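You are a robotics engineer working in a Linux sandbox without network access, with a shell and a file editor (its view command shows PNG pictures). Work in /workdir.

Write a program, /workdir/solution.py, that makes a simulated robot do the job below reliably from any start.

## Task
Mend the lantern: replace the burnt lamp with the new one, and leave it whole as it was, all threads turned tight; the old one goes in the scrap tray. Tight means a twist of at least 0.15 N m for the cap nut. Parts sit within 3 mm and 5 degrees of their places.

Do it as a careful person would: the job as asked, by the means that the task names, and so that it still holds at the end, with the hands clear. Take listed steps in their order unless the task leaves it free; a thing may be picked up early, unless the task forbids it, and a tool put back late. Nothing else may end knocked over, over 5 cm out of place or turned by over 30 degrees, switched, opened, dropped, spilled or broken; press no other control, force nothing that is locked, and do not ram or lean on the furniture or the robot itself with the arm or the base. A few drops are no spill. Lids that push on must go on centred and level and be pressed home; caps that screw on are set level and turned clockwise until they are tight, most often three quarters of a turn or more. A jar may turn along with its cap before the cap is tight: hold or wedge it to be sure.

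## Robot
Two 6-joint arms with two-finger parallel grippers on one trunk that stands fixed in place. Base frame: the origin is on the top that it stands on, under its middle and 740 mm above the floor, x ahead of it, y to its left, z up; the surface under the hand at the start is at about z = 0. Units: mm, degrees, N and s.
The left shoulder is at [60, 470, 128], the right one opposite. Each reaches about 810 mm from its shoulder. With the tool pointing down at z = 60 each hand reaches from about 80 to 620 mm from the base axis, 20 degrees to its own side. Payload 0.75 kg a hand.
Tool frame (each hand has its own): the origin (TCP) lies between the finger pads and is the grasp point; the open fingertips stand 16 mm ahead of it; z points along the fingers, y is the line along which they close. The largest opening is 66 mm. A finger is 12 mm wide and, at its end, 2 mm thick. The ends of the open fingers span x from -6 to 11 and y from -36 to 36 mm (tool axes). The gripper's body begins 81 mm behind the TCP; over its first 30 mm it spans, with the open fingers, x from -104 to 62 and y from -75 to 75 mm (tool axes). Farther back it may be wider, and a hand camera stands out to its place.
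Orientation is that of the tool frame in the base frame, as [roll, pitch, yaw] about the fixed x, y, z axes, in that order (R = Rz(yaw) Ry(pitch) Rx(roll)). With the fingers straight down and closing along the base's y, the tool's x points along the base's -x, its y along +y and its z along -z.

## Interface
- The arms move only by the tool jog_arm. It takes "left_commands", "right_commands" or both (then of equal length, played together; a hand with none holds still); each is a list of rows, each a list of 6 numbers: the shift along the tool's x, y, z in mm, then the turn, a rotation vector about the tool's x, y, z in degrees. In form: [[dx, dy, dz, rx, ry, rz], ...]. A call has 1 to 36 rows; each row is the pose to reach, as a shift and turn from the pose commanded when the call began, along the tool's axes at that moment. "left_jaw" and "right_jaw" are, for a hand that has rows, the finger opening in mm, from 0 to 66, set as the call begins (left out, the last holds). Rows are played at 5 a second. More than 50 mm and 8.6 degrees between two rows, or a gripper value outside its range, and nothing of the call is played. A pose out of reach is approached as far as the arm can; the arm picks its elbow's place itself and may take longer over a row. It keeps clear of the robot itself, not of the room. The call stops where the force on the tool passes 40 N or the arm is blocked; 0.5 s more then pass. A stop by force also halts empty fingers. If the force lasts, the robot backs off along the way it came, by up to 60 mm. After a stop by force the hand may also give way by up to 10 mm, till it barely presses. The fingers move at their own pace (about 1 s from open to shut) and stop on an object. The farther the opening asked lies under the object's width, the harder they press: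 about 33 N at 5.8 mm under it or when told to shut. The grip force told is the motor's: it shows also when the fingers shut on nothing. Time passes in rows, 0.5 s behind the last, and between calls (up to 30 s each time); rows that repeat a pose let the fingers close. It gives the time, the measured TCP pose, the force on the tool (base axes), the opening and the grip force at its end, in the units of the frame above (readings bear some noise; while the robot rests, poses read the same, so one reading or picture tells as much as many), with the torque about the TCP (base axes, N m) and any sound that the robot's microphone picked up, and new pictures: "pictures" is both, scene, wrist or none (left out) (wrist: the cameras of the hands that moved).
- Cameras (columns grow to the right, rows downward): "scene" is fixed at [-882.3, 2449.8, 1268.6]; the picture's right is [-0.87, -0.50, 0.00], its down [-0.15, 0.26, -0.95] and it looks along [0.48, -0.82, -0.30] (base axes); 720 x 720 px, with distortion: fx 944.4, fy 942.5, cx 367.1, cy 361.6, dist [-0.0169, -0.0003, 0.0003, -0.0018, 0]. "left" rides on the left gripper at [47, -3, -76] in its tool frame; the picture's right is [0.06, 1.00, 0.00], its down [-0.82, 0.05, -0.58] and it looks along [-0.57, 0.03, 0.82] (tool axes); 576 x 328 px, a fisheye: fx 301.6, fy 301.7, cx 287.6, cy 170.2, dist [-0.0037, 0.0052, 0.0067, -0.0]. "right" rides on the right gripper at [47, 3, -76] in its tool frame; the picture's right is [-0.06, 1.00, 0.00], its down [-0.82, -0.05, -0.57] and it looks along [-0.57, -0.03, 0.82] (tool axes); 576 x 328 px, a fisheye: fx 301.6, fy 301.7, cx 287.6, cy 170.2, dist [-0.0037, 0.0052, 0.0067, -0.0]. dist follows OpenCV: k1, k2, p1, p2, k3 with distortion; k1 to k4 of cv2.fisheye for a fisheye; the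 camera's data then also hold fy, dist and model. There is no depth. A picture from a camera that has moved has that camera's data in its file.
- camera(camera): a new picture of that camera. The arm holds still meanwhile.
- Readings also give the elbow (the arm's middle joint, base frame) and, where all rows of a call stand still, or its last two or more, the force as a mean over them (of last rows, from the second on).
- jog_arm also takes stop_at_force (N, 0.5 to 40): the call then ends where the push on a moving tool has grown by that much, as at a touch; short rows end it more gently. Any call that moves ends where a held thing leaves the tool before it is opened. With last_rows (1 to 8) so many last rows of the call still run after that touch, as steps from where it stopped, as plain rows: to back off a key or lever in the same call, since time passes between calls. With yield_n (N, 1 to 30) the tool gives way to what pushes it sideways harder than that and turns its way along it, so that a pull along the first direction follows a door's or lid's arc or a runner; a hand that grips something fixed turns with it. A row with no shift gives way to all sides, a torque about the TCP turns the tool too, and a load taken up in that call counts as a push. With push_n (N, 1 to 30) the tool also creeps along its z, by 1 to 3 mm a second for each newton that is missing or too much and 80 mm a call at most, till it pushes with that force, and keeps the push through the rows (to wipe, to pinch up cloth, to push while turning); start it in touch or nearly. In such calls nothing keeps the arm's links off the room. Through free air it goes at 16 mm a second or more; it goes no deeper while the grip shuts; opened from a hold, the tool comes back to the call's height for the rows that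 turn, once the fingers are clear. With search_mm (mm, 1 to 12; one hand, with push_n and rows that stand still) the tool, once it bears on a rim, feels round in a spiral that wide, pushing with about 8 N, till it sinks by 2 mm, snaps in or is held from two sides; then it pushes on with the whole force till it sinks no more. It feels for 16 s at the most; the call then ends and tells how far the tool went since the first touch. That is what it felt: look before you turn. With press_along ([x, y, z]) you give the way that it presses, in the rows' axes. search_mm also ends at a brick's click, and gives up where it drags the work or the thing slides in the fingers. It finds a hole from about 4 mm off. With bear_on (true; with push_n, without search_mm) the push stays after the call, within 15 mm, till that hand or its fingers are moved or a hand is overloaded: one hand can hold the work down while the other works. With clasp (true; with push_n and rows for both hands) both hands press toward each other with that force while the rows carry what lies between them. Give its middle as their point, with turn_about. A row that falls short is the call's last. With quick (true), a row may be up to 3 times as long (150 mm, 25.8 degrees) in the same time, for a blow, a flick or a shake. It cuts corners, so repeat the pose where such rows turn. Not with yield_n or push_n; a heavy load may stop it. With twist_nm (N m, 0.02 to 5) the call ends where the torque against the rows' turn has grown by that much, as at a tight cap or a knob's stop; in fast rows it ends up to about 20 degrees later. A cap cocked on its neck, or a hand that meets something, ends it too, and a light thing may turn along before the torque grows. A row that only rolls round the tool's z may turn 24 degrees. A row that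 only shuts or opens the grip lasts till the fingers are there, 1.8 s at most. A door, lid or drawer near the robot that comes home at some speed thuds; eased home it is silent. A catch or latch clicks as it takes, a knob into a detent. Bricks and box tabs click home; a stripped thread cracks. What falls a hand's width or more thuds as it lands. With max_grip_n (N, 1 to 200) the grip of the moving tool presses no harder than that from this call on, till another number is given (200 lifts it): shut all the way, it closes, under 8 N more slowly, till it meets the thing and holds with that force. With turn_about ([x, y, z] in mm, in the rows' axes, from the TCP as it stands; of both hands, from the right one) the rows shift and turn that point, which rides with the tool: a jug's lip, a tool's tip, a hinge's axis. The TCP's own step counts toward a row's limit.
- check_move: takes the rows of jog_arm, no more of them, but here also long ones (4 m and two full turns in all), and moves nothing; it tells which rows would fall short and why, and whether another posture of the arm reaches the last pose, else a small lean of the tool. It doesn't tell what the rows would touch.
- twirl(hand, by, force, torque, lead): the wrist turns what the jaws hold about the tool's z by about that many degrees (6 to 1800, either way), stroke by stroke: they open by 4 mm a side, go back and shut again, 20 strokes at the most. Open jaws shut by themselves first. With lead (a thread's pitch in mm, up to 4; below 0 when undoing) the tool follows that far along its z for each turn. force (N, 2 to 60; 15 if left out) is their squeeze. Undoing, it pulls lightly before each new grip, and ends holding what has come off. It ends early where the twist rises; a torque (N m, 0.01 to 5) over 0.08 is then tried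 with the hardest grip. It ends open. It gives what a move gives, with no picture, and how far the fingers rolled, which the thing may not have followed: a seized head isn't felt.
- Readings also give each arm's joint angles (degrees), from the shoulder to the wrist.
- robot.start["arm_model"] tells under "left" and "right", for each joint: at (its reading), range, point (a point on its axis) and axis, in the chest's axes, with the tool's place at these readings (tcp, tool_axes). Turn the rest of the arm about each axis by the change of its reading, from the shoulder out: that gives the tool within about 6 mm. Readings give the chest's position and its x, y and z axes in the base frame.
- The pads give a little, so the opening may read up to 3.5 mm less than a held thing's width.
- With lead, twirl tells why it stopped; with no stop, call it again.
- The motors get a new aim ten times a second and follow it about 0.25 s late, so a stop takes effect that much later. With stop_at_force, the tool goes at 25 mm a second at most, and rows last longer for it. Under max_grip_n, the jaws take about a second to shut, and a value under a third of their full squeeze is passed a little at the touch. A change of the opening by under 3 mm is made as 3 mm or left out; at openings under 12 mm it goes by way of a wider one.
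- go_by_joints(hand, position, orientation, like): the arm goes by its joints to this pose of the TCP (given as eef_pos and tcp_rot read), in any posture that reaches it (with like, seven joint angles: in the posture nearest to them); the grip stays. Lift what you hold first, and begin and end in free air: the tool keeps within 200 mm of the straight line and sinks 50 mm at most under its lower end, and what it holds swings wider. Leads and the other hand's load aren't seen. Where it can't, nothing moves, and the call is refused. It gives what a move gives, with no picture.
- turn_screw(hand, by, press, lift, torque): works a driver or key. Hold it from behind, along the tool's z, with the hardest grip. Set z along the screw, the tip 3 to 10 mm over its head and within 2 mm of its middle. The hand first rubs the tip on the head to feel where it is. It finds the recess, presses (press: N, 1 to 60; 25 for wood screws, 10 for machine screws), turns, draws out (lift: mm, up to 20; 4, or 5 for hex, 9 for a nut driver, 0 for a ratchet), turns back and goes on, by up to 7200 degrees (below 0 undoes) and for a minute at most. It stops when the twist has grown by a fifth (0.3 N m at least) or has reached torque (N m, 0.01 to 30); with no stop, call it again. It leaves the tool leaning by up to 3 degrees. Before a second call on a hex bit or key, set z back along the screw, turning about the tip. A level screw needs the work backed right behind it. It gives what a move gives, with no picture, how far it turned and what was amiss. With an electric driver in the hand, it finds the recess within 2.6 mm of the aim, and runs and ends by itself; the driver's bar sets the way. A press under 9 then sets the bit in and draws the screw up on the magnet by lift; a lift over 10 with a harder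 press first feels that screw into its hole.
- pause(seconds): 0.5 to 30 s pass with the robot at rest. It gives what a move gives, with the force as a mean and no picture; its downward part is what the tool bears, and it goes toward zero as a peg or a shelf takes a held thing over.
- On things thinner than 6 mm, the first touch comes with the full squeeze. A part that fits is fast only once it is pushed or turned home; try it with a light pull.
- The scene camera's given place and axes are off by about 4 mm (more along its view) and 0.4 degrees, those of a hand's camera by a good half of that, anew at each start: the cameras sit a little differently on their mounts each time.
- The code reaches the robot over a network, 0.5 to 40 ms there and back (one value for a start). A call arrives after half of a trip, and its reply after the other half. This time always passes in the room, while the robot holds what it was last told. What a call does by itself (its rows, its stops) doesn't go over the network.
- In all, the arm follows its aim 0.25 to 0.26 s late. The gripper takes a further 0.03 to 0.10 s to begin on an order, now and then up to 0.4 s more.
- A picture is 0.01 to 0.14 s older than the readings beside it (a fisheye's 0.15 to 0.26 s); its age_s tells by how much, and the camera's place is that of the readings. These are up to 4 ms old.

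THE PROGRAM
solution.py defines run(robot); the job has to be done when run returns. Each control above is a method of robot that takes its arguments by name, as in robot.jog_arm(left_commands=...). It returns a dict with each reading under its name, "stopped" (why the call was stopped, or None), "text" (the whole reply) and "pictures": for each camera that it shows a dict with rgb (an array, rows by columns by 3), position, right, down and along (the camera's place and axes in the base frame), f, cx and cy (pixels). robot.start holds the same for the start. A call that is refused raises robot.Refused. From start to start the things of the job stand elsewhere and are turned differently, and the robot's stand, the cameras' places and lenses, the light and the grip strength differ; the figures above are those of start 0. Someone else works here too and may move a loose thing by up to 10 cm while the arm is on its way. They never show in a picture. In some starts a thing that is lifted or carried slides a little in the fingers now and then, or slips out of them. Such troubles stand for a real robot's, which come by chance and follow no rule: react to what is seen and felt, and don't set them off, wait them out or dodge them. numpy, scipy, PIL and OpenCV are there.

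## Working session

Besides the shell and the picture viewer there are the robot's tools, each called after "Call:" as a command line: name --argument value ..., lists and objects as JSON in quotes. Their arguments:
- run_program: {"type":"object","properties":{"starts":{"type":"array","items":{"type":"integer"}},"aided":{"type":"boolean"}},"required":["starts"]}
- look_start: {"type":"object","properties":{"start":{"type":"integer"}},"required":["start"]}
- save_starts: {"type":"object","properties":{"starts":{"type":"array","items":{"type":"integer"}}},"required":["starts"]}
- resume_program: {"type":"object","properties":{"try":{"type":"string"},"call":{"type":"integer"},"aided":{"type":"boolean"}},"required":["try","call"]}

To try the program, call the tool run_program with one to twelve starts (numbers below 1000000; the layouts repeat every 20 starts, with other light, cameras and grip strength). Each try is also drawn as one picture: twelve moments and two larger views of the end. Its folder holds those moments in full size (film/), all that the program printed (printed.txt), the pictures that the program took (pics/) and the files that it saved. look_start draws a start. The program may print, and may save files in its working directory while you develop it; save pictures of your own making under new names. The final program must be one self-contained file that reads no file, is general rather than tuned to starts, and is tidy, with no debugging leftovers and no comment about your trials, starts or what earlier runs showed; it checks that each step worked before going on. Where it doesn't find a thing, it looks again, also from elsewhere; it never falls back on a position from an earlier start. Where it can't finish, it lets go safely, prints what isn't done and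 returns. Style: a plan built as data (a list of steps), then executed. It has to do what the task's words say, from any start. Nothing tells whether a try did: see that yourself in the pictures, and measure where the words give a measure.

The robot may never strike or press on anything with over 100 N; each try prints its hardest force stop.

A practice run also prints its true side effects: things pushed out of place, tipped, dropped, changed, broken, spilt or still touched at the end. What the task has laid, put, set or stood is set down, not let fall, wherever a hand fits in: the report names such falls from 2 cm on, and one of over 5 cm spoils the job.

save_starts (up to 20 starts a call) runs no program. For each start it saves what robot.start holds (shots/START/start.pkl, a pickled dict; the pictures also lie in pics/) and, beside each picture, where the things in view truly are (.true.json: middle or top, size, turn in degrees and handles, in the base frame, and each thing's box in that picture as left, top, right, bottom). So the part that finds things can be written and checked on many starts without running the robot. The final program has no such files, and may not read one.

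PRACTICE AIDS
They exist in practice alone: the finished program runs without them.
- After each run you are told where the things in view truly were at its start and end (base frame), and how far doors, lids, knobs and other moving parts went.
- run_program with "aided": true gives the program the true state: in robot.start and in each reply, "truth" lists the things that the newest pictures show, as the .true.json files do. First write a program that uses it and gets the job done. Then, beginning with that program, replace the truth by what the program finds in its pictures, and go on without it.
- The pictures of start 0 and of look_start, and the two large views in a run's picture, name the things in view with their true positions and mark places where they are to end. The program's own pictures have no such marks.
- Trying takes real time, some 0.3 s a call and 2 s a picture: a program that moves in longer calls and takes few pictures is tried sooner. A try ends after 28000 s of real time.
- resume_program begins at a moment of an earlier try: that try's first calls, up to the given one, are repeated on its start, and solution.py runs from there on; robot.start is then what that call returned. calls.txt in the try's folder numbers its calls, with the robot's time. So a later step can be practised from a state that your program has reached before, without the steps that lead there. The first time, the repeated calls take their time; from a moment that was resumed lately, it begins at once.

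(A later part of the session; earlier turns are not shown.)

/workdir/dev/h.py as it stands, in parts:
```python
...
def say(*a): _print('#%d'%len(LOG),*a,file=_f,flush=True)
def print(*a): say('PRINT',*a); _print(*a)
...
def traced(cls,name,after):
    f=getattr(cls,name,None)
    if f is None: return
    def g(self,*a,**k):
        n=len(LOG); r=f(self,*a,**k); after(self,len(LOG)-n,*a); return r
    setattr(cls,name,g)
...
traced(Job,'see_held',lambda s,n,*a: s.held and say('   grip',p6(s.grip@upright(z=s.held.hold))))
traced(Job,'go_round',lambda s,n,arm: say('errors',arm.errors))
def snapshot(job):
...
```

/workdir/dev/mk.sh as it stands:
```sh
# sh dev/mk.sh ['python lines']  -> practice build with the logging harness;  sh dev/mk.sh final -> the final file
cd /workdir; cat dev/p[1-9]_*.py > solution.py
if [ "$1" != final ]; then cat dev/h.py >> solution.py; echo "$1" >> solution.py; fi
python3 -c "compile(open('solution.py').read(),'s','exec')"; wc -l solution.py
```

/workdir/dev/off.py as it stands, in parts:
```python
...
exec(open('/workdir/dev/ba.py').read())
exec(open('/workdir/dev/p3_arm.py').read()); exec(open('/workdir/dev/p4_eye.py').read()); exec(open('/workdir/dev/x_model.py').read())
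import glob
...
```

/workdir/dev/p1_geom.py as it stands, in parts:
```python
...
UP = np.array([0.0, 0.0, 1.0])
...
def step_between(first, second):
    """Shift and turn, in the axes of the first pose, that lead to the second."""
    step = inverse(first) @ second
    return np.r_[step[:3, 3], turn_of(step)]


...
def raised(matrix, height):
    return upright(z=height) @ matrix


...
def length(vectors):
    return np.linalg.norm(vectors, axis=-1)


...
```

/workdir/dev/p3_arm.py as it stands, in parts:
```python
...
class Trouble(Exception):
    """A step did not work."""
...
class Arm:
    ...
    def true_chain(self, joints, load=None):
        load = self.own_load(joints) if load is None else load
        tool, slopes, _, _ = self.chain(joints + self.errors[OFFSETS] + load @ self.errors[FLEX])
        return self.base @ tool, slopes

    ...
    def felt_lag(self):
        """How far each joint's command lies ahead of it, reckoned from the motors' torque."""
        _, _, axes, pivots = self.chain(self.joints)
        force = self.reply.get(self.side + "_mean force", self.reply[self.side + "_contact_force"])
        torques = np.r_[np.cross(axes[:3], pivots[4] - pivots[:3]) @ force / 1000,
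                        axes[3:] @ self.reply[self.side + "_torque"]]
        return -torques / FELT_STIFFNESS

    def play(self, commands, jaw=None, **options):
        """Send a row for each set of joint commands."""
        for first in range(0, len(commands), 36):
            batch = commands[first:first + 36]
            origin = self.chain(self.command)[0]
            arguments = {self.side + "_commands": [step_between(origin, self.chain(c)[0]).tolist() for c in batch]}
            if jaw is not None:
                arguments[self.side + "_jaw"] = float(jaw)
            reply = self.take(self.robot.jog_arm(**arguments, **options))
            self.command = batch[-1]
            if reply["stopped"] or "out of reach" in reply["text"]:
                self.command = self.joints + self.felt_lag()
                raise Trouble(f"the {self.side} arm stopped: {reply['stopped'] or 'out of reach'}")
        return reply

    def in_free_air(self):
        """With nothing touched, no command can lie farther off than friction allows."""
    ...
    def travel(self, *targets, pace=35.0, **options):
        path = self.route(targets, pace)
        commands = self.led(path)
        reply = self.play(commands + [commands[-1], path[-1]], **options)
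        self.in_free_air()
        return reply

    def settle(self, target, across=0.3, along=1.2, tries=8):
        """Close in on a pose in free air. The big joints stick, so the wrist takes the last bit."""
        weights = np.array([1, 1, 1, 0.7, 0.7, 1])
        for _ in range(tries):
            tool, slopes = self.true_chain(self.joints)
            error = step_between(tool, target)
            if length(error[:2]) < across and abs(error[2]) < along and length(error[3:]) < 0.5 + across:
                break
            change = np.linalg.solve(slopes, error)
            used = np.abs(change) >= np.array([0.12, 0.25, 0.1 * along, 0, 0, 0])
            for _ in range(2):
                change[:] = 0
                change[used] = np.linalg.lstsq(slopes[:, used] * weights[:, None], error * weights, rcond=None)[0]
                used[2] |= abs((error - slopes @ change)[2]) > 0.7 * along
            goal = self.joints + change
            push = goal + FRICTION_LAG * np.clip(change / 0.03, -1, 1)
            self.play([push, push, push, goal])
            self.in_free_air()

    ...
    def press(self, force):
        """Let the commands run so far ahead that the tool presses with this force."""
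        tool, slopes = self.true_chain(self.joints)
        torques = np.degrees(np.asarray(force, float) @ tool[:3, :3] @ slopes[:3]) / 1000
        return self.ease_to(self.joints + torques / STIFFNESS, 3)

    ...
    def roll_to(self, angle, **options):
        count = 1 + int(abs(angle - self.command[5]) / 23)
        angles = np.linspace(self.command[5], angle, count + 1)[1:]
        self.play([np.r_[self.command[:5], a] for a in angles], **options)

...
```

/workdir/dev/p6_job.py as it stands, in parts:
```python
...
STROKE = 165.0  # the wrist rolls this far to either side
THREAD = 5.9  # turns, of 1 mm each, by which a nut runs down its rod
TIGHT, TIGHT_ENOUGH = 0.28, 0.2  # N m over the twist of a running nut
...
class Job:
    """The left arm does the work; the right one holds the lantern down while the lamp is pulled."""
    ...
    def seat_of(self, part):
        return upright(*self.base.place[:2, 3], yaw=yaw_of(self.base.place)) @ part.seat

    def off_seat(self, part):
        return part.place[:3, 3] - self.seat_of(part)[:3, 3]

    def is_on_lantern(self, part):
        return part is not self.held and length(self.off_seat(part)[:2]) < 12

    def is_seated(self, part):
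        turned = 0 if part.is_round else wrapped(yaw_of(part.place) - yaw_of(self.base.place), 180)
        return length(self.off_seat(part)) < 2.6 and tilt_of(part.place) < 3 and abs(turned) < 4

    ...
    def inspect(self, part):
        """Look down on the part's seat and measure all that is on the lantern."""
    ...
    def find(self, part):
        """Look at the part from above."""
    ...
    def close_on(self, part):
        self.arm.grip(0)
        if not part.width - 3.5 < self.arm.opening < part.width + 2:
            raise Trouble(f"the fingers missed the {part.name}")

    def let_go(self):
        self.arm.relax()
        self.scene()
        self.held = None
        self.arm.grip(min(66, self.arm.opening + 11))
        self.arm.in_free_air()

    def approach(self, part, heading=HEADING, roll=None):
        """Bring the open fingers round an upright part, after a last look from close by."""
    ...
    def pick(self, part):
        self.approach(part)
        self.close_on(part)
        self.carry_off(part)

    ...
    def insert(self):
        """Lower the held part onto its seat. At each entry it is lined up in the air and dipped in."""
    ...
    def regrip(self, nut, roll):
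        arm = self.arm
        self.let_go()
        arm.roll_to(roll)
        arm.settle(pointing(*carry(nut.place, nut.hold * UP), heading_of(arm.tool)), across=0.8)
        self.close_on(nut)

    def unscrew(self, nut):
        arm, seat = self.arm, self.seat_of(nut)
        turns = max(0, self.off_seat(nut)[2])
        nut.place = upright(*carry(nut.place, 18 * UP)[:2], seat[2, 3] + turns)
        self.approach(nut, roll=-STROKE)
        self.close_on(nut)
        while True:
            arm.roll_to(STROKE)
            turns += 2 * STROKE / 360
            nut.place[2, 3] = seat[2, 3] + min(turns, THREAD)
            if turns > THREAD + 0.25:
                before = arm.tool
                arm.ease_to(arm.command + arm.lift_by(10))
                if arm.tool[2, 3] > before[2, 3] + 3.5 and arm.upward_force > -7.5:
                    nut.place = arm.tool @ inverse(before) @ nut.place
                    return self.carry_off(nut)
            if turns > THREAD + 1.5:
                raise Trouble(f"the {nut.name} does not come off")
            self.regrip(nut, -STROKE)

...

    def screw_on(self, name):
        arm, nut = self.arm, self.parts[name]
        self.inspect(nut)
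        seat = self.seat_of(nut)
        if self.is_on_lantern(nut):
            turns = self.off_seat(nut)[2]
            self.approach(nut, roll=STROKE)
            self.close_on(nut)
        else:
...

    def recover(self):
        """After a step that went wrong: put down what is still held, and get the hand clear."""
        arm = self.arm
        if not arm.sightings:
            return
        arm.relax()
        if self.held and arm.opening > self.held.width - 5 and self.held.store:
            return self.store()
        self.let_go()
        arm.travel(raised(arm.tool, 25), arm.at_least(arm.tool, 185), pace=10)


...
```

```bash
cd /workdir && python3 -c "
import pickle
L=pickle.load(open('runs/024_start0/log.pkl','rb'))
for i,(n,k,r) in enumerate(L):
    if r.get('truth') and (i>455 or 45<i<175):
        print(i+1,[(t['centre'],t.get('yaw'),t.get('tilt')) for t in r['truth'] if 'nut' in t['name']])
"; awk '/=== STEP 4/{f=1} /=== STEP 5/{f=0} f' runs/023_start0/dbg.txt | cut -c1-150 | head -80
```

```text
48 [([290.0, 158.0, 126.0], -90.0, 0), ([290.0, 62.0, 126.0], -90.0, 0)]
51 [([290.0, 158.0, 126.0], -90.0, 0), ([290.0, 62.0, 126.0], -90.0, 0)]
97 [([289.0, 158.0, 154.0], 46.0, 1), ([290.0, 62.0, 126.0], -90.0, 0)]
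101 [([234.0, 249.0, 50.0], -165.0, 1), ([290.0, 62.0, 126.0], -90.0, 0)]
108 [([235.0, 248.0, 25.0], -164.0, 0), ([290.0, 62.0, 126.0], -90.0, 0)]
111 [([235.0, 248.0, 25.0], -164.0, 0), ([290.0, 62.0, 126.0], -90.0, 0)]
161 [([235.0, 248.0, 25.0], -164.0, 0), ([289.0, 64.0, 155.0], 53.0, 1)]
165 [([235.0, 248.0, 25.0], -164.0, 0), ([234.0, 304.0, 50.0], -143.0, 0)]
172 [([235.0, 248.0, 25.0], -164.0, 0), ([235.0, 303.0, 25.0], -144.0, 0)]
175 [([235.0, 248.0, 25.0], -164.0, 0), ([235.0, 303.0, 25.0], -144.0, 0)]
459 [([235.0, 248.0, 25.0], -164.0, 0), ([235.0, 303.0, 25.0], -144.0, 0)]
462 [([235.0, 248.0, 25.0], -164.0, 0), ([235.0, 303.0, 25.0], -144.0, 0)]
465 [([235.0, 248.0, 25.0], -164.0, 0), ([235.0, 303.0, 25.0], -144.0, 0)]
473 [([234.0, 248.0, 46.0], -164.0, 0), ([235.0, 303.0, 25.0], -144.0, 0)]
476 [([289.0, 158.0, 147.0], -164.0, 1), ([235.0, 303.0, 25.0], -144.0, 0)]
496 [([291.0, 158.0, 132.0], 173.0, 0), ([235.0, 303.0, 25.0], -144.0, 0)]
556 [([291.0, 159.0, 126.0], 158.0, 0), ([235.0, 303.0, 25.0], -144.0, 0)]
#48 === STEP 4 take the left nut off real 97 cpu 15
#49 travel l t 91.8 [  0.6  65.7 174.6   0.2   0.  -90.1] F [2.7, -2.6, 0.0] Tz -0.02 w 66.1 0.0 q6 -41
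#51 look 16 l [-0.1 -0.1 -0.   0.  -0.   0. ] board 0.67
#51       base 0.45 [-0.1  0.5  0.   0.   0.   0.2] TRUE-me [ 0.1 -0.5 -0. ] tilt 0
#51       hood 0.90 [  0.1   0.1 101.1   0.1   0.   -0. ] TRUE-me [-0.2 -0.1 -0.1] tilt 0
#51       left nut 0.86 [  0.2  48.3 115.6   0.3   0.4   0. ] TRUE-me [-0.2 -0.3 -0.8] tilt 0
#51       right nut 0.98 [  0.1 -47.9 115.    0.    0.    0. ] TRUE-me [-0.1 -0.1 -0.2] tilt 0
#52 travel l t 94.7 [ -1.   48.3 180.8   0.    0.1 -90.2] F [-5.3, 5.2, -2.8] Tz -0.04 w 31.9 0.1 q6 -40
#53 roll_to l t 96.5 [ -0.3  48.2 180.8  -0.    0.1 144.7] F [-1.4, 2.2, -1.1] Tz 0.03 w 31.9 0.1 q6 -165
#54 travel l t 98.0 [  0.1  47.5 159.7   0.1  -0.1 144.5] F [0.4, -1.6, -0.4] Tz 0.01 w 31.9 0.0 q6 -165
#55 travel l t 100.4 [ -0.1  47.6 137.    0.1  -0.2 144.5] F [-2.8, 2.5, -2.4] Tz -0.03 w 31.9 0.0 q6 -165
#57 settle 2 [ 0.2 -0.2 -0.7 -0.1  0.1 -0.2]
#58 grip l t 104.5 [ -0.1  48.3 138.9   0.1  -0.1 144.6] F [-0.1, -0.2, -0.6] Tz -0.01 w 20.6 33.1 q6 -165
#59 roll_to l t 108.1 [ -0.1  48.5 139.7  -0.   -0.1 114.1] F [-0.1, 0.2, 0.2] Tz -0.02 w 19.4 32.6 q6 165
#60 ease_to l t 109.2 [ -0.1  48.5 139.7  -0.   -0.1 114.3] F [0.4, 0.3, 0.0] Tz -0.02 w 19.4 33.3 q6 165
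#61 grip l t 110.5 [ -0.1  48.6 139.6  -0.   -0.1 114.3] F [0.2, -1.6, 1.6] Tz 0.04 w 30.4 0.1 q6 165
#62 roll_to l t 114.0 [ -0.4  48.1 139.3   0.    0.1 144.8] F [-0.5, 1.4, -1.3] Tz -0.03 w 30.4 0.1 q6 -165
#63 settle 1 [ 0.6  0.1 -1.  -0.1  0.1 -0.2]
#64 grip l t 116.6 [ -0.6  48.5 139.5   0.   -0.2 144.6] F [-0.6, 1.4, 0.2] Tz 0.0 w 20.6 33.1 q6 -165
#65 roll_to l t 120.1 [ -0.3  48.9 140.2   0.   -0.1 114. ] F [-0.9, 2.1, 4.4] Tz -0.04 w 20.6 33.0 q6 165
#66 ease_to l t 121.2 [ -0.3  48.9 140.2   0.1  -0.1 114.2] F [-0.5, 1.2, -0.5] Tz 0.01 w 20.6 32.6 q6 165
#67 grip l t 122.5 [ -0.3  48.9 140.2   0.1  -0.1 114.2] F [-0.4, 0.7, 0.3] Tz -0.02 w 31.6 0.0 q6 165
#68 roll_to l t 126.1 [ -0.3  48.5 140.1   0.1   0.1 145. ] F [1.2, -1.1, 0.7] Tz -0.01 w 31.6 0.1 q6 -165
#70 settle 2 [ 0.3 -0.1 -0.4  0.1  0.1 -0. ]
#71 grip l t 130.0 [ -0.2  48.4 141.    0.1  -0.  145. ] F [-1.1, 0.4, 0.6] Tz 0.0 w 20.6 33.4 q6 -165
#72 roll_to l t 133.5 [  0.2  48.7 142.    0.1   0.1 114. ] F [-0.8, 2.7, 3.5] Tz -0.02 w 20.6 33.0 q6 164
#73 ease_to l t 134.6 [  0.1  48.7 142.    0.    0.  114.3] F [-0.2, -0.2, 2.5] Tz 0.01 w 20.6 33.3 q6 165
#74 grip l t 135.9 [  0.1  48.7 141.9   0.1   0.1 113.9] F [1.2, -0.1, 0.4] Tz 0.02 w 31.6 0.1 q6 164
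#75 roll_to l t 139.4 [ -0.3  47.9 141.7   0.2   0.2 145.1] F [0.3, 0.9, 1.0] Tz -0.06 w 31.6 0.1 q6 -165
#76 grip l t 140.9 [ -0.1  48.1 141.7   0.2   0.2 144.6] F [0.2, 0.4, 0.1] Tz 0.0 w 19.4 33.0 q6 -165
#77 roll_to l t 144.5 [  0.1  48.2 142.4   0.1   0.2 113.9] F [-1.7, 1.8, 2.2] Tz -0.03 w 19.4 33.5 q6 164
#78 ease_to l t 145.6 [  0.1  48.3 142.4   0.1   0.2 114. ] F [-0.7, 1.1, -0.2] Tz -0.04 w 19.4 32.9 q6 164
#79 grip l t 146.9 [  0.1  48.3 142.4   0.1   0.2 114. ] F [-0.6, 1.0, -0.3] Tz -0.07 w 30.2 0.0 q6 164
#80 roll_to l t 150.4 [ -0.3  47.6 142.3   0.2   0.4 144.7] F [0.1, -1.0, 0.3] Tz -0.01 w 30.2 0.1 q6 -165
#81 settle 1 [ 0.2 -0.3 -0.1  0.2  0.  -0.1]
#82 grip l t 153.0 [  0.   48.4 143.1   0.1   0.1 144.6] F [-0.5, 1.0, 0.4] Tz 0.01 w 20.6 33.0 q6 -165
#83 roll_to l t 156.6 [  0.5  48.5 143.8   0.1   0.2 114.1] F [-0.6, 1.1, 0.3] Tz -0.06 w 20.3 33.3 q6 164
#84 ease_to l t 157.7 [  0.5  48.5 143.8   0.2   0.2 114.4] F [-1.7, 0.8, 0.5] Tz 0.0 w 20.3 33.5 q6 165
#85 grip l t 159.0 [  0.5  48.5 143.8   0.1   0.3 114. ] F [-1.0, 0.2, -0.1] Tz 0.03 w 31.3 0.1 q6 164
#86 roll_to l t 162.5 [  0.4  48.2 143.7   0.1   0.4 145.1] F [1.3, -1.1, 0.8] Tz 0.0 w 31.3 0.0 q6 -165
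#87 grip l t 163.8 [  0.4  48.2 143.7   0.1   0.4 144.7] F [0.8, 0.2, 0.3] Tz 0.03 w 20.9 33.1 q6 -165
#88 roll_to l t 167.3 [  0.6  48.3 144.3   0.2   0.4 114.2] F [-1.5, 2.3, 3.5] Tz 0.02 w 20.9 33.1 q6 164
#89 ease_to l t 168.4 [  0.6  48.3 144.3   0.2   0.4 114.3] F [-0.7, 1.8, -0.9] Tz 0.02 w 20.6 33.4 q6 164
#90 grip l t 169.8 [  0.6  48.3 144.3   0.2   0.4 114.3] F [-0.6, -0.5, 0.0] Tz 0.0 w 31.6 0.1 q6 164
#91 roll_to l t 173.3 [  0.3  48.1 144.2   0.3   0.5 145.2] F [-0.8, -0.8, 0.9] Tz -0.01 w 31.6 0.1 q6 -165
#92 grip l t 174.7 [  0.4  48.2 144.2   0.3   0.4 144.8] F [0.3, 0.4, 0.2] Tz -0.01 w 19.4 32.7 q6 -165
#93 roll_to l t 178.2 [  0.7  48.3 144.9   0.3   0.6 114.5] F [0.3, 0.6, 0.8] Tz 0.01 w 19.4 32.9 q6 165
#94 ease_to l t 179.1 [ -0.   48.8 148.5   0.6   0.2 114.7] F [-1.0, 0.1, -5.0] Tz -0.04 w 19.4 33.1 q6 165
#95 travel l t 181.2 [ -0.5  48.7 167.3   1.    0.1 114.8] F [2.6, -3.5, 0.7] Tz -0.02 w 19.4 32.9 q6 165
#97 look 17 l [ 0.  0.  0. -0.  0. -0.] 
#97       left nut 1.00 [ -1.   48.7 143.2   1.   -0.6   0.2] TRUE-me [-0.2 -0.6 -0.4] tilt 1
#97    grip [  0.2   0.1   0.1  -0.7  -0.3 114.5]
#99 travel l t 192.7 [-55.9 139.5  62.9  -0.1  -0.6 -95.5] F [-1.3, 1.0, -0.4] Tz -0.03 w 19.4 33.3 q6 -47
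#101 look 18 l [-0. -0.  0.  0. -0. -0.] 
#101       left nut 0.92 [-55.7 139.8  39.   -0.3  -0.2 149.9] TRUE-me [-0.2 -0.7 -0.2] tilt 1
#101    grip [  0.2  -0.   -0.1  -0.4   0.2 114.5]
#102 travel l t 196.4 [-55.9 139.8  37.1   0.4  -0.6 -95.6] F [-2.7, 1.6, 8.4] Tz 0.02 w 19.4 33.1 q6 -47
#103 ease_to l t 197.5 [-55.5 138.4  37.2   0.3  -0.2 -95.5] F [1.2, -1.7, -1.4] Tz -0.05 w 19.4 32.7 q6 -47
#104 grip l t 198.8 [-55.5 137.9  37.3   0.1  -0.1 -95.6] F [1.3, -1.1, -2.2] Tz 0.07 w 30.2 0.0 q6 -47
#105 travel l t 200.5 [-55.1 136.8  68.5  -0.4   0.5 -95.7] F [0.3, -1.2, -0.3] Tz -0.05 w 30.2 0.0 q6 -47
#106 travel l t 202.8 [-56.3 148.  165.   -0.1   0.1 -90.1] F [0.1, -0.1, -0.6] Tz 0.01 w 66.1 0.1 q6 -43
#108 look 19 l [-0.2 -0.1 -0.1  0.  -0.  -0. ] board 0.70
#108       left nut 0.84 [-55.2 137.9  14.    0.    0.  149.9] TRUE-me [ 0.2  0.1 -0.2] tilt 0
```

```bash
cd /workdir && python3 -c "
import pickle, numpy as np
np.set_printoptions(precision=2,suppress=True,linewidth=200)
L=pickle.load(open('runs/024_start0/log.pkl','rb'))
for i in list(range(546,553))+list(range(563,569)):
    n,k,r=L[i]
    print(i+1,np.array(k['left_commands'][-1]),r['left_eef_pos'],r['left_tcp_rot'],r['left_contact_force'],r.get('left_mean force'),r['left_torque'],r['stopped'] and 'STOP')
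"
grep -h "stopped" runs/0*/dbg.txt | cut -c1-160 | sort | uniq -c | sort -rn | head -20
```

```text
547 [0. 0. 0. 0. 0. 0.] [295.2, 167.3, 140.2] [-179.7, 3.3, -68.0] [-0.2, 1.5, -0.2] [-0.84, 0.69, 0.01] [-0.02, -0.15, -0.01] None
548 [-1.71 -0.14  3.93 -0.   -0.64 -0.17] [295.2, 167.4, 140.2] [-179.7, 3.3, -68.0] [1.9, -3.2, 4.2] None [0.16, 0.05, -0.03] None
549 [  0.04  -0.02  -0.    -0.01  -0.02 -30.07] [295.6, 168.8, 139.5] [-178.6, -3.2, 86.1] [-0.9, 1.7, 4.8] None [0.24, 0.14, -0.1] STOP
550 [  0.95   2.24 -10.95  -1.13  -0.9    0.59] [295.7, 168.6, 139.4] [-178.7, -3.2, 86.5] [-0.5, -0.7, -11.0] None [0.19, 0.2, 0.03] None
551 [-0.2   0.12  0.09 -0.08 -0.01 -0.4 ] [295.7, 168.5, 139.6] [-178.7, -3.2, 86.6] [-0.2, -0.2, -10.3] None [0.16, 0.16, -0.06] None
552 [0. 0. 0. 0. 0. 0.] [295.8, 168.6, 139.6] [-178.7, -3.2, 86.6] [0.2, -0.1, 0.0] [-0.47, 0.72, -0.52] [0.06, -0.05, 0.01] None
553 [  2.78  -0.99 -45.53   0.02   0.05  -0.25] [296.9, 168.1, 194.6] [-180.0, -2.0, 87.2] [-0.3, -0.6, 0.4] None [0.1, 0.22, 0.0] None
564 [0. 0. 0. 0. 0. 0.] [295.4, 167.4, 140.3] [-179.7, 2.9, -68.0] [0.4, -0.3, -0.3] [0.23, -0.51, 0.16] [0.14, -0.02, -0.06] None
565 [-1.77  0.43  3.35 -0.22 -0.67  0.08] [295.4, 167.4, 140.4] [-179.7, 2.9, -68.0] [-1.8, 1.6, 0.6] None [-0.22, -0.22, -0.01] None
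566 [ -0.04  -0.17   0.     0.06   0.09 166.  ] [295.6, 164.8, 140.3] [178.9, 2.0, -98.4] [-1.0, 0.1, 0.5] None [-0.17, -0.04, -0.1] STOP
567 [ 3.07  1.84 -1.46  0.18  0.44  1.09] [295.6, 164.9, 140.2] [178.9, 2.0, -98.1] [3.8, -1.8, 0.0] None [-0.01, 0.03, 0.06] None
568 [-0.1   0.01  0.1  -0.01  0.01 -0.3 ] [295.6, 164.9, 140.3] [178.9, 2.0, -98.1] [2.3, -3.0, 0.3] None [-0.02, 0.02, 0.07] None
569 [0. 0. 0. 0. 0. 0.] [294.9, 164.9, 140.4] [178.9, 2.1, -98.1] [1.2, -1.2, -1.0] [1.43, -1.19, -1.5] [-0.16, -0.2, -0.06] None
      1 #566 PRINT screw the left nut tight: the left arm stopped: stopped in row 3 (left hand): the torque grew by the amount asked; the commanded pose is now the meas
      1 #566    >> jog_arm stopped in row 3 (left hand): the torque grew by the amount asked; the commanded pose is now the measured one
      1 #549 PRINT screw the left nut tight: the left arm stopped: stopped in row 11 (left hand): the torque grew by the amount asked; the commanded pose is now the mea
      1 #549    >> jog_arm stopped in row 11 (left hand): the torque grew by the amount asked; the commanded pose is now the measured one
      1 #489 PRINT screw the left nut tight: the left arm stopped: stopped in row 8 (left hand): the held thing left the tool; the commanded pose is now the measured on
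      1 #489    >> jog_arm stopped in row 8 (left hand): the held thing left the tool; the commanded pose is now the measured one
      1 #381    >> jog_arm stopped in row 8 (left hand): the held thing left the tool; the commanded pose is now the measured one
      1 #337    >> jog_arm heard: pop | stops so far: 1 | stopped in row 20 (left hand): the arm was blocked (hand on something outside); the commanded pose is now the 
      1 #330 ['stopped', 'text', 'time_s', 'left_eef_pos', 'left_tcp_rot', 'left_contact_force', 'left_mean force', 'left_torque', 'left_grip_width', 'left_finger_force
      1 #145    >> jog_arm stopped in row 23 (left hand): the held thing left the tool; the commanded pose is now the measured one
```

```bash
cd /workdir && python3 - <<'EOF'
import re
p='dev/p3_arm.py'; s=open(p).read()
s=s.replace('''                self.command = self.joints + self.felt_lag()
                raise Trouble(f"the {self.side} arm stopped: {reply['stopped'] or 'out of reach'}")
''','''                self.command = self.joints
                if "torque grew" in reply["text"]:
                    break
                raise Trouble(f"the {self.side} arm stopped: {reply['stopped'] or 'out of reach'}")
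''')
s=s.replace('''    def settle(self, target, across=0.3, along=1.2, tries=8):
        """Close in on a pose in free air. The big joints stick, so the wrist takes the last bit."""
        weights = np.array([1, 1, 1, 0.7, 0.7, 1])
        for _ in range(tries):
            tool, slopes = self.true_chain(self.joints)
            error = step_between(tool, target)
            if length(error[:2]) < across and abs(error[2]) < along and length(error[3:]) < 0.5 + across:
                break
''','''    def settle(self, target, across, along=1.2):
        """Close in on a pose in free air. The big joints stick, so the wrist takes the last bit."""
        weights = np.array([1, 1, 1, 0.7, 0.7, 1])
        for leeway in 1 + np.linspace(0, 1, 12) ** 2:
            tool, slopes = self.true_chain(self.joints)
            error = step_between(tool, target)
            if max(length(error[:2]) / across, abs(error[2]) / along, length(error[3:]) / (0.5 + across)) < leeway:
                break
''')
s=s.replace('''        self.play([np.r_[self.command[:5], a] for a in angles], **options)''','''        return self.play([np.r_[self.command[:5], a] for a in angles], **options)''')
open(p,'w').write(s)

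p='dev/p6_job.py'; s=open(p).read()
s=s.replace('''    def is_seated(self, part):''','''    def turns_up(self, nut):
        """By how many turns, at least, the nut stands over its seat."""
        return np.clip(self.off_seat(nut)[2] - 1.3, 0, THREAD)

    def is_seated(self, part):''')
s=s.replace('''        turns = max(0, self.off_seat(nut)[2])
''','''        turns = self.turns_up(nut)
''')
a=s.index('    def screw_on(self, name):'); b=s.index('    def recover(self):')
s=s[:a]+'''    def run_down(self, nut, turns):
        """Turn the gripped nut clockwise, at last in short steps, till it is tight or the fingers slip."""
        arm, seat = self.arm, self.seat_of(nut)
        running, twist, anchor = [0.05], 0.0, None
        arm.press(-4 * UP)
        while twist < TIGHT and turns > -2.5:
            nut.place = raised(seat, max(turns, 0))
            if arm.command[5] < 1 - STROKE:
                self.regrip(nut, STROKE)
                arm.press(-4 * UP)
                anchor = None
            step = min(4 if twist > 0.07 else max(14, (turns - 0.3) * 360), arm.command[5] + STROKE)
            reply = arm.roll_to(arm.command[5] - step, **({"twist_nm": 0.2} if step > 14 else {}))
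            turns = 0 if reply["stopped"] else turns - step / 360
            felt = arm.twist - np.median(running)
            if felt < 0.07 and twist < 0.12:
                running.append(arm.twist)
                twist, anchor = felt, None
                continue
            twist = max(twist, felt)
            anchor = arm.tool[:2, 3] if anchor is None else anchor
            if length(arm.tool[:2, 3] - anchor) > 1.5:
                break
        return twist

    def screw_on(self, name):
        nut = self.parts[name]
        self.inspect(nut)
        if self.is_on_lantern(nut):
            turns = self.turns_up(nut)
            self.approach(nut, roll=STROKE)
            self.close_on(nut)
        else:
            self.find(nut)
            self.pick(nut)
            self.insert()
            self.held, turns = None, THREAD
        twist = self.run_down(nut, turns)
        self.let_go()
        self.arm.travel(raised(self.arm.tool, 35), pace=10)
        if not self.inspect(nut) or not self.is_seated(nut) or twist < TIGHT_ENOUGH:
            raise Trouble(f"the {name} is not tight")

'''+s[b:]
open(p,'w').write(s)
p='dev/h.py'; s=open(p).read()
s=s.replace("traced(Job,'go_round'","_rd=Job.run_down\ndef run_down(s,*a):\n    t=_rd(s,*a); say('TWIST %.2f'%t); return t\nJob.run_down=run_down\ntraced(Job,'go_round'")
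open(p,'w').write(s)
EOF
cat dev/dry.py; sh dev/mk.sh && python3 dev/dry.py | tail
```

```text
# kinematic dry run: no pictures, no physics. catches coding and reach errors
import glob,pickle,sys,time
exec(''.join(open(f).read() for f in sorted(glob.glob('/workdir/dev/p[1-9]_*.py'))))
np.set_printoptions(precision=1,suppress=True,linewidth=200)
class R:
    class Refused(Exception): pass
for start,L,tray in ((0,(290,110),(-142,-157,10,-8)),(3,(290,60),(-25,-260,14,0)),(3,(290,60),(-25,-355,14,0)),(1,(290,110),(30,-175,14,0))):
    R.start=pickle.load(open(f'/workdir/shots/{start}/start.pkl','rb')); N=[0,0.,0]; J=[None]; rolled=[0]
    def play(self,cs,jaw=None,**o):
        last=self.chain(self.command)[0]
        for c in cs:
            T=self.chain(c)[0]; d=step_between(last,T); last=T
            assert length(d[:3])<50 and (length(d[3:])<8.6 or (length(d[:5])<.3 and abs(d[5])<24)),d
        rolled[0]+=max(0,self.command[5]-cs[-1][5])*(self.opening<22)
        self.joints=self.command=cs[-1]; self.reply=dict(self.reply,text='pop snap',left_torque=[0,0,.05+max(0,rolled[0]-2150)*.01]); N[0]+=1; N[1]+=.5+.2*len(cs)
        if jaw is not None: self.reply[self.side+'_grip_width']=jaw or 13
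        return self.reply
    Arm.play=play; Arm.press=lambda s,f: play(s,[s.joints])
    def picture(s): N[2]+=1; return R.start['pictures'][s.side]
    Arm.picture=picture; sight_fingers=lambda *a:0; Arm.learn=lambda s,*a:s.sightings.append(0)
    Arm.settle=lambda s,T,**k: play(s,[s.solve(T,s.joints)])
    def match(self,arm,view,doubts,sure=(),reaches=0): J[0]=self; self.scene(); return {b:1 for b in [*doubts,*sure]},(0,0)
    Job.match=match
    def close_on(self,part): self.arm.grip(part.width)
    Job.close_on=close_on
    if not hasattr(Job,'_i'):
        Job._i=Job.insert; Job._c=Job.choose
    def insert(self): rolled[0]=0; self._i(); self.arm.travel(raised(self.arm.tool,2))
    def choose(self,o,op,*but): T=self._c(o,op,*but); out.append('%.0f/%.0f/%.0f'%(heading_of(T),180-tilt_of(T),clearance(T,op,self.obstacles(*but)))); return T
    Job.insert=insert; Job.choose=choose; out=[]
    lantern_guesses=lambda v:[upright(*L) if J[0] is None else np.eye(4)]; tray_guesses=lambda v:[upright(*tray)]
    t=time.time(); run(R); print(start,N,round(time.time()-t),' '.join(out))
1463 solution.py
The lantern is mended.
0 [446, 785.2000000000048, 77] 7 -90/0/13 -84/0/17 -90/0/13 -91/0/27 -90/0/20 -90/0/47 -90/0/11 -90/0/47 -90/0/13 -90/0/55 45/0/4 -75/50/12 -90/0/36 -90/0/5 -90/0/55 -90/0/13 -90/0/47 -90/0/11 -90/0/47 -90/0/20 -90/0/23 -90/0/13 -90/0/27 -90/0/13
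The lantern is mended.
3 [444, 783.6000000000047, 77] 7 -90/0/13 -88/0/21 -90/0/13 -93/0/26 -90/0/20 -90/0/47 -90/0/11 -90/0/47 -90/0/13 -90/0/55 45/0/4 -60/50/12 -90/0/49 -90/0/5 -90/0/55 -90/0/13 -90/0/47 -90/0/11 -90/0/47 -90/0/20 -90/0/23 -90/0/13 -90/0/27 -90/0/13
The lantern is mended.
3 [444, 785.0000000000048, 77] 10 -90/0/13 -88/0/21 -90/0/13 -93/0/26 -90/0/20 -90/0/47 -90/0/11 -90/0/47 -90/0/13 -90/0/55 45/0/4 -90/60/8 -90/0/49 -90/0/5 -90/0/55 -90/0/13 -90/0/47 -90/0/11 -90/0/47 -90/0/20 -90/0/23 -90/0/13 -90/0/27 -90/0/13
The lantern is mended.
1 [446, 784.800000000005, 77] 6 -90/0/13 -84/0/17 -90/0/13 -91/0/27 -90/0/20 -90/0/47 -90/0/11 -90/0/47 -90/0/13 -90/0/55 45/0/4 -60/40/22 -90/0/33 -90/0/5 -90/0/55 -90/0/13 -90/0/47 -90/0/11 -90/0/47 -90/0/20 -90/0/23 -90/0/13 -90/0/27 -90/0/13
```

```bash
cd /workdir && tail -3 solution.py | cut -c1-200 && grep -n "def run_down" solution.py && ls runs | tail -3
```

```text
    finally:
        for n,x in (('log',LOG),('shots',SHOTS),('states',STATES)): pickle.dump(x,open(n+'.pkl','wb'))

1280:    def run_down(self, nut, turns):
1434:def run_down(s,*a):
023_start7
023_start8
024_start0
```

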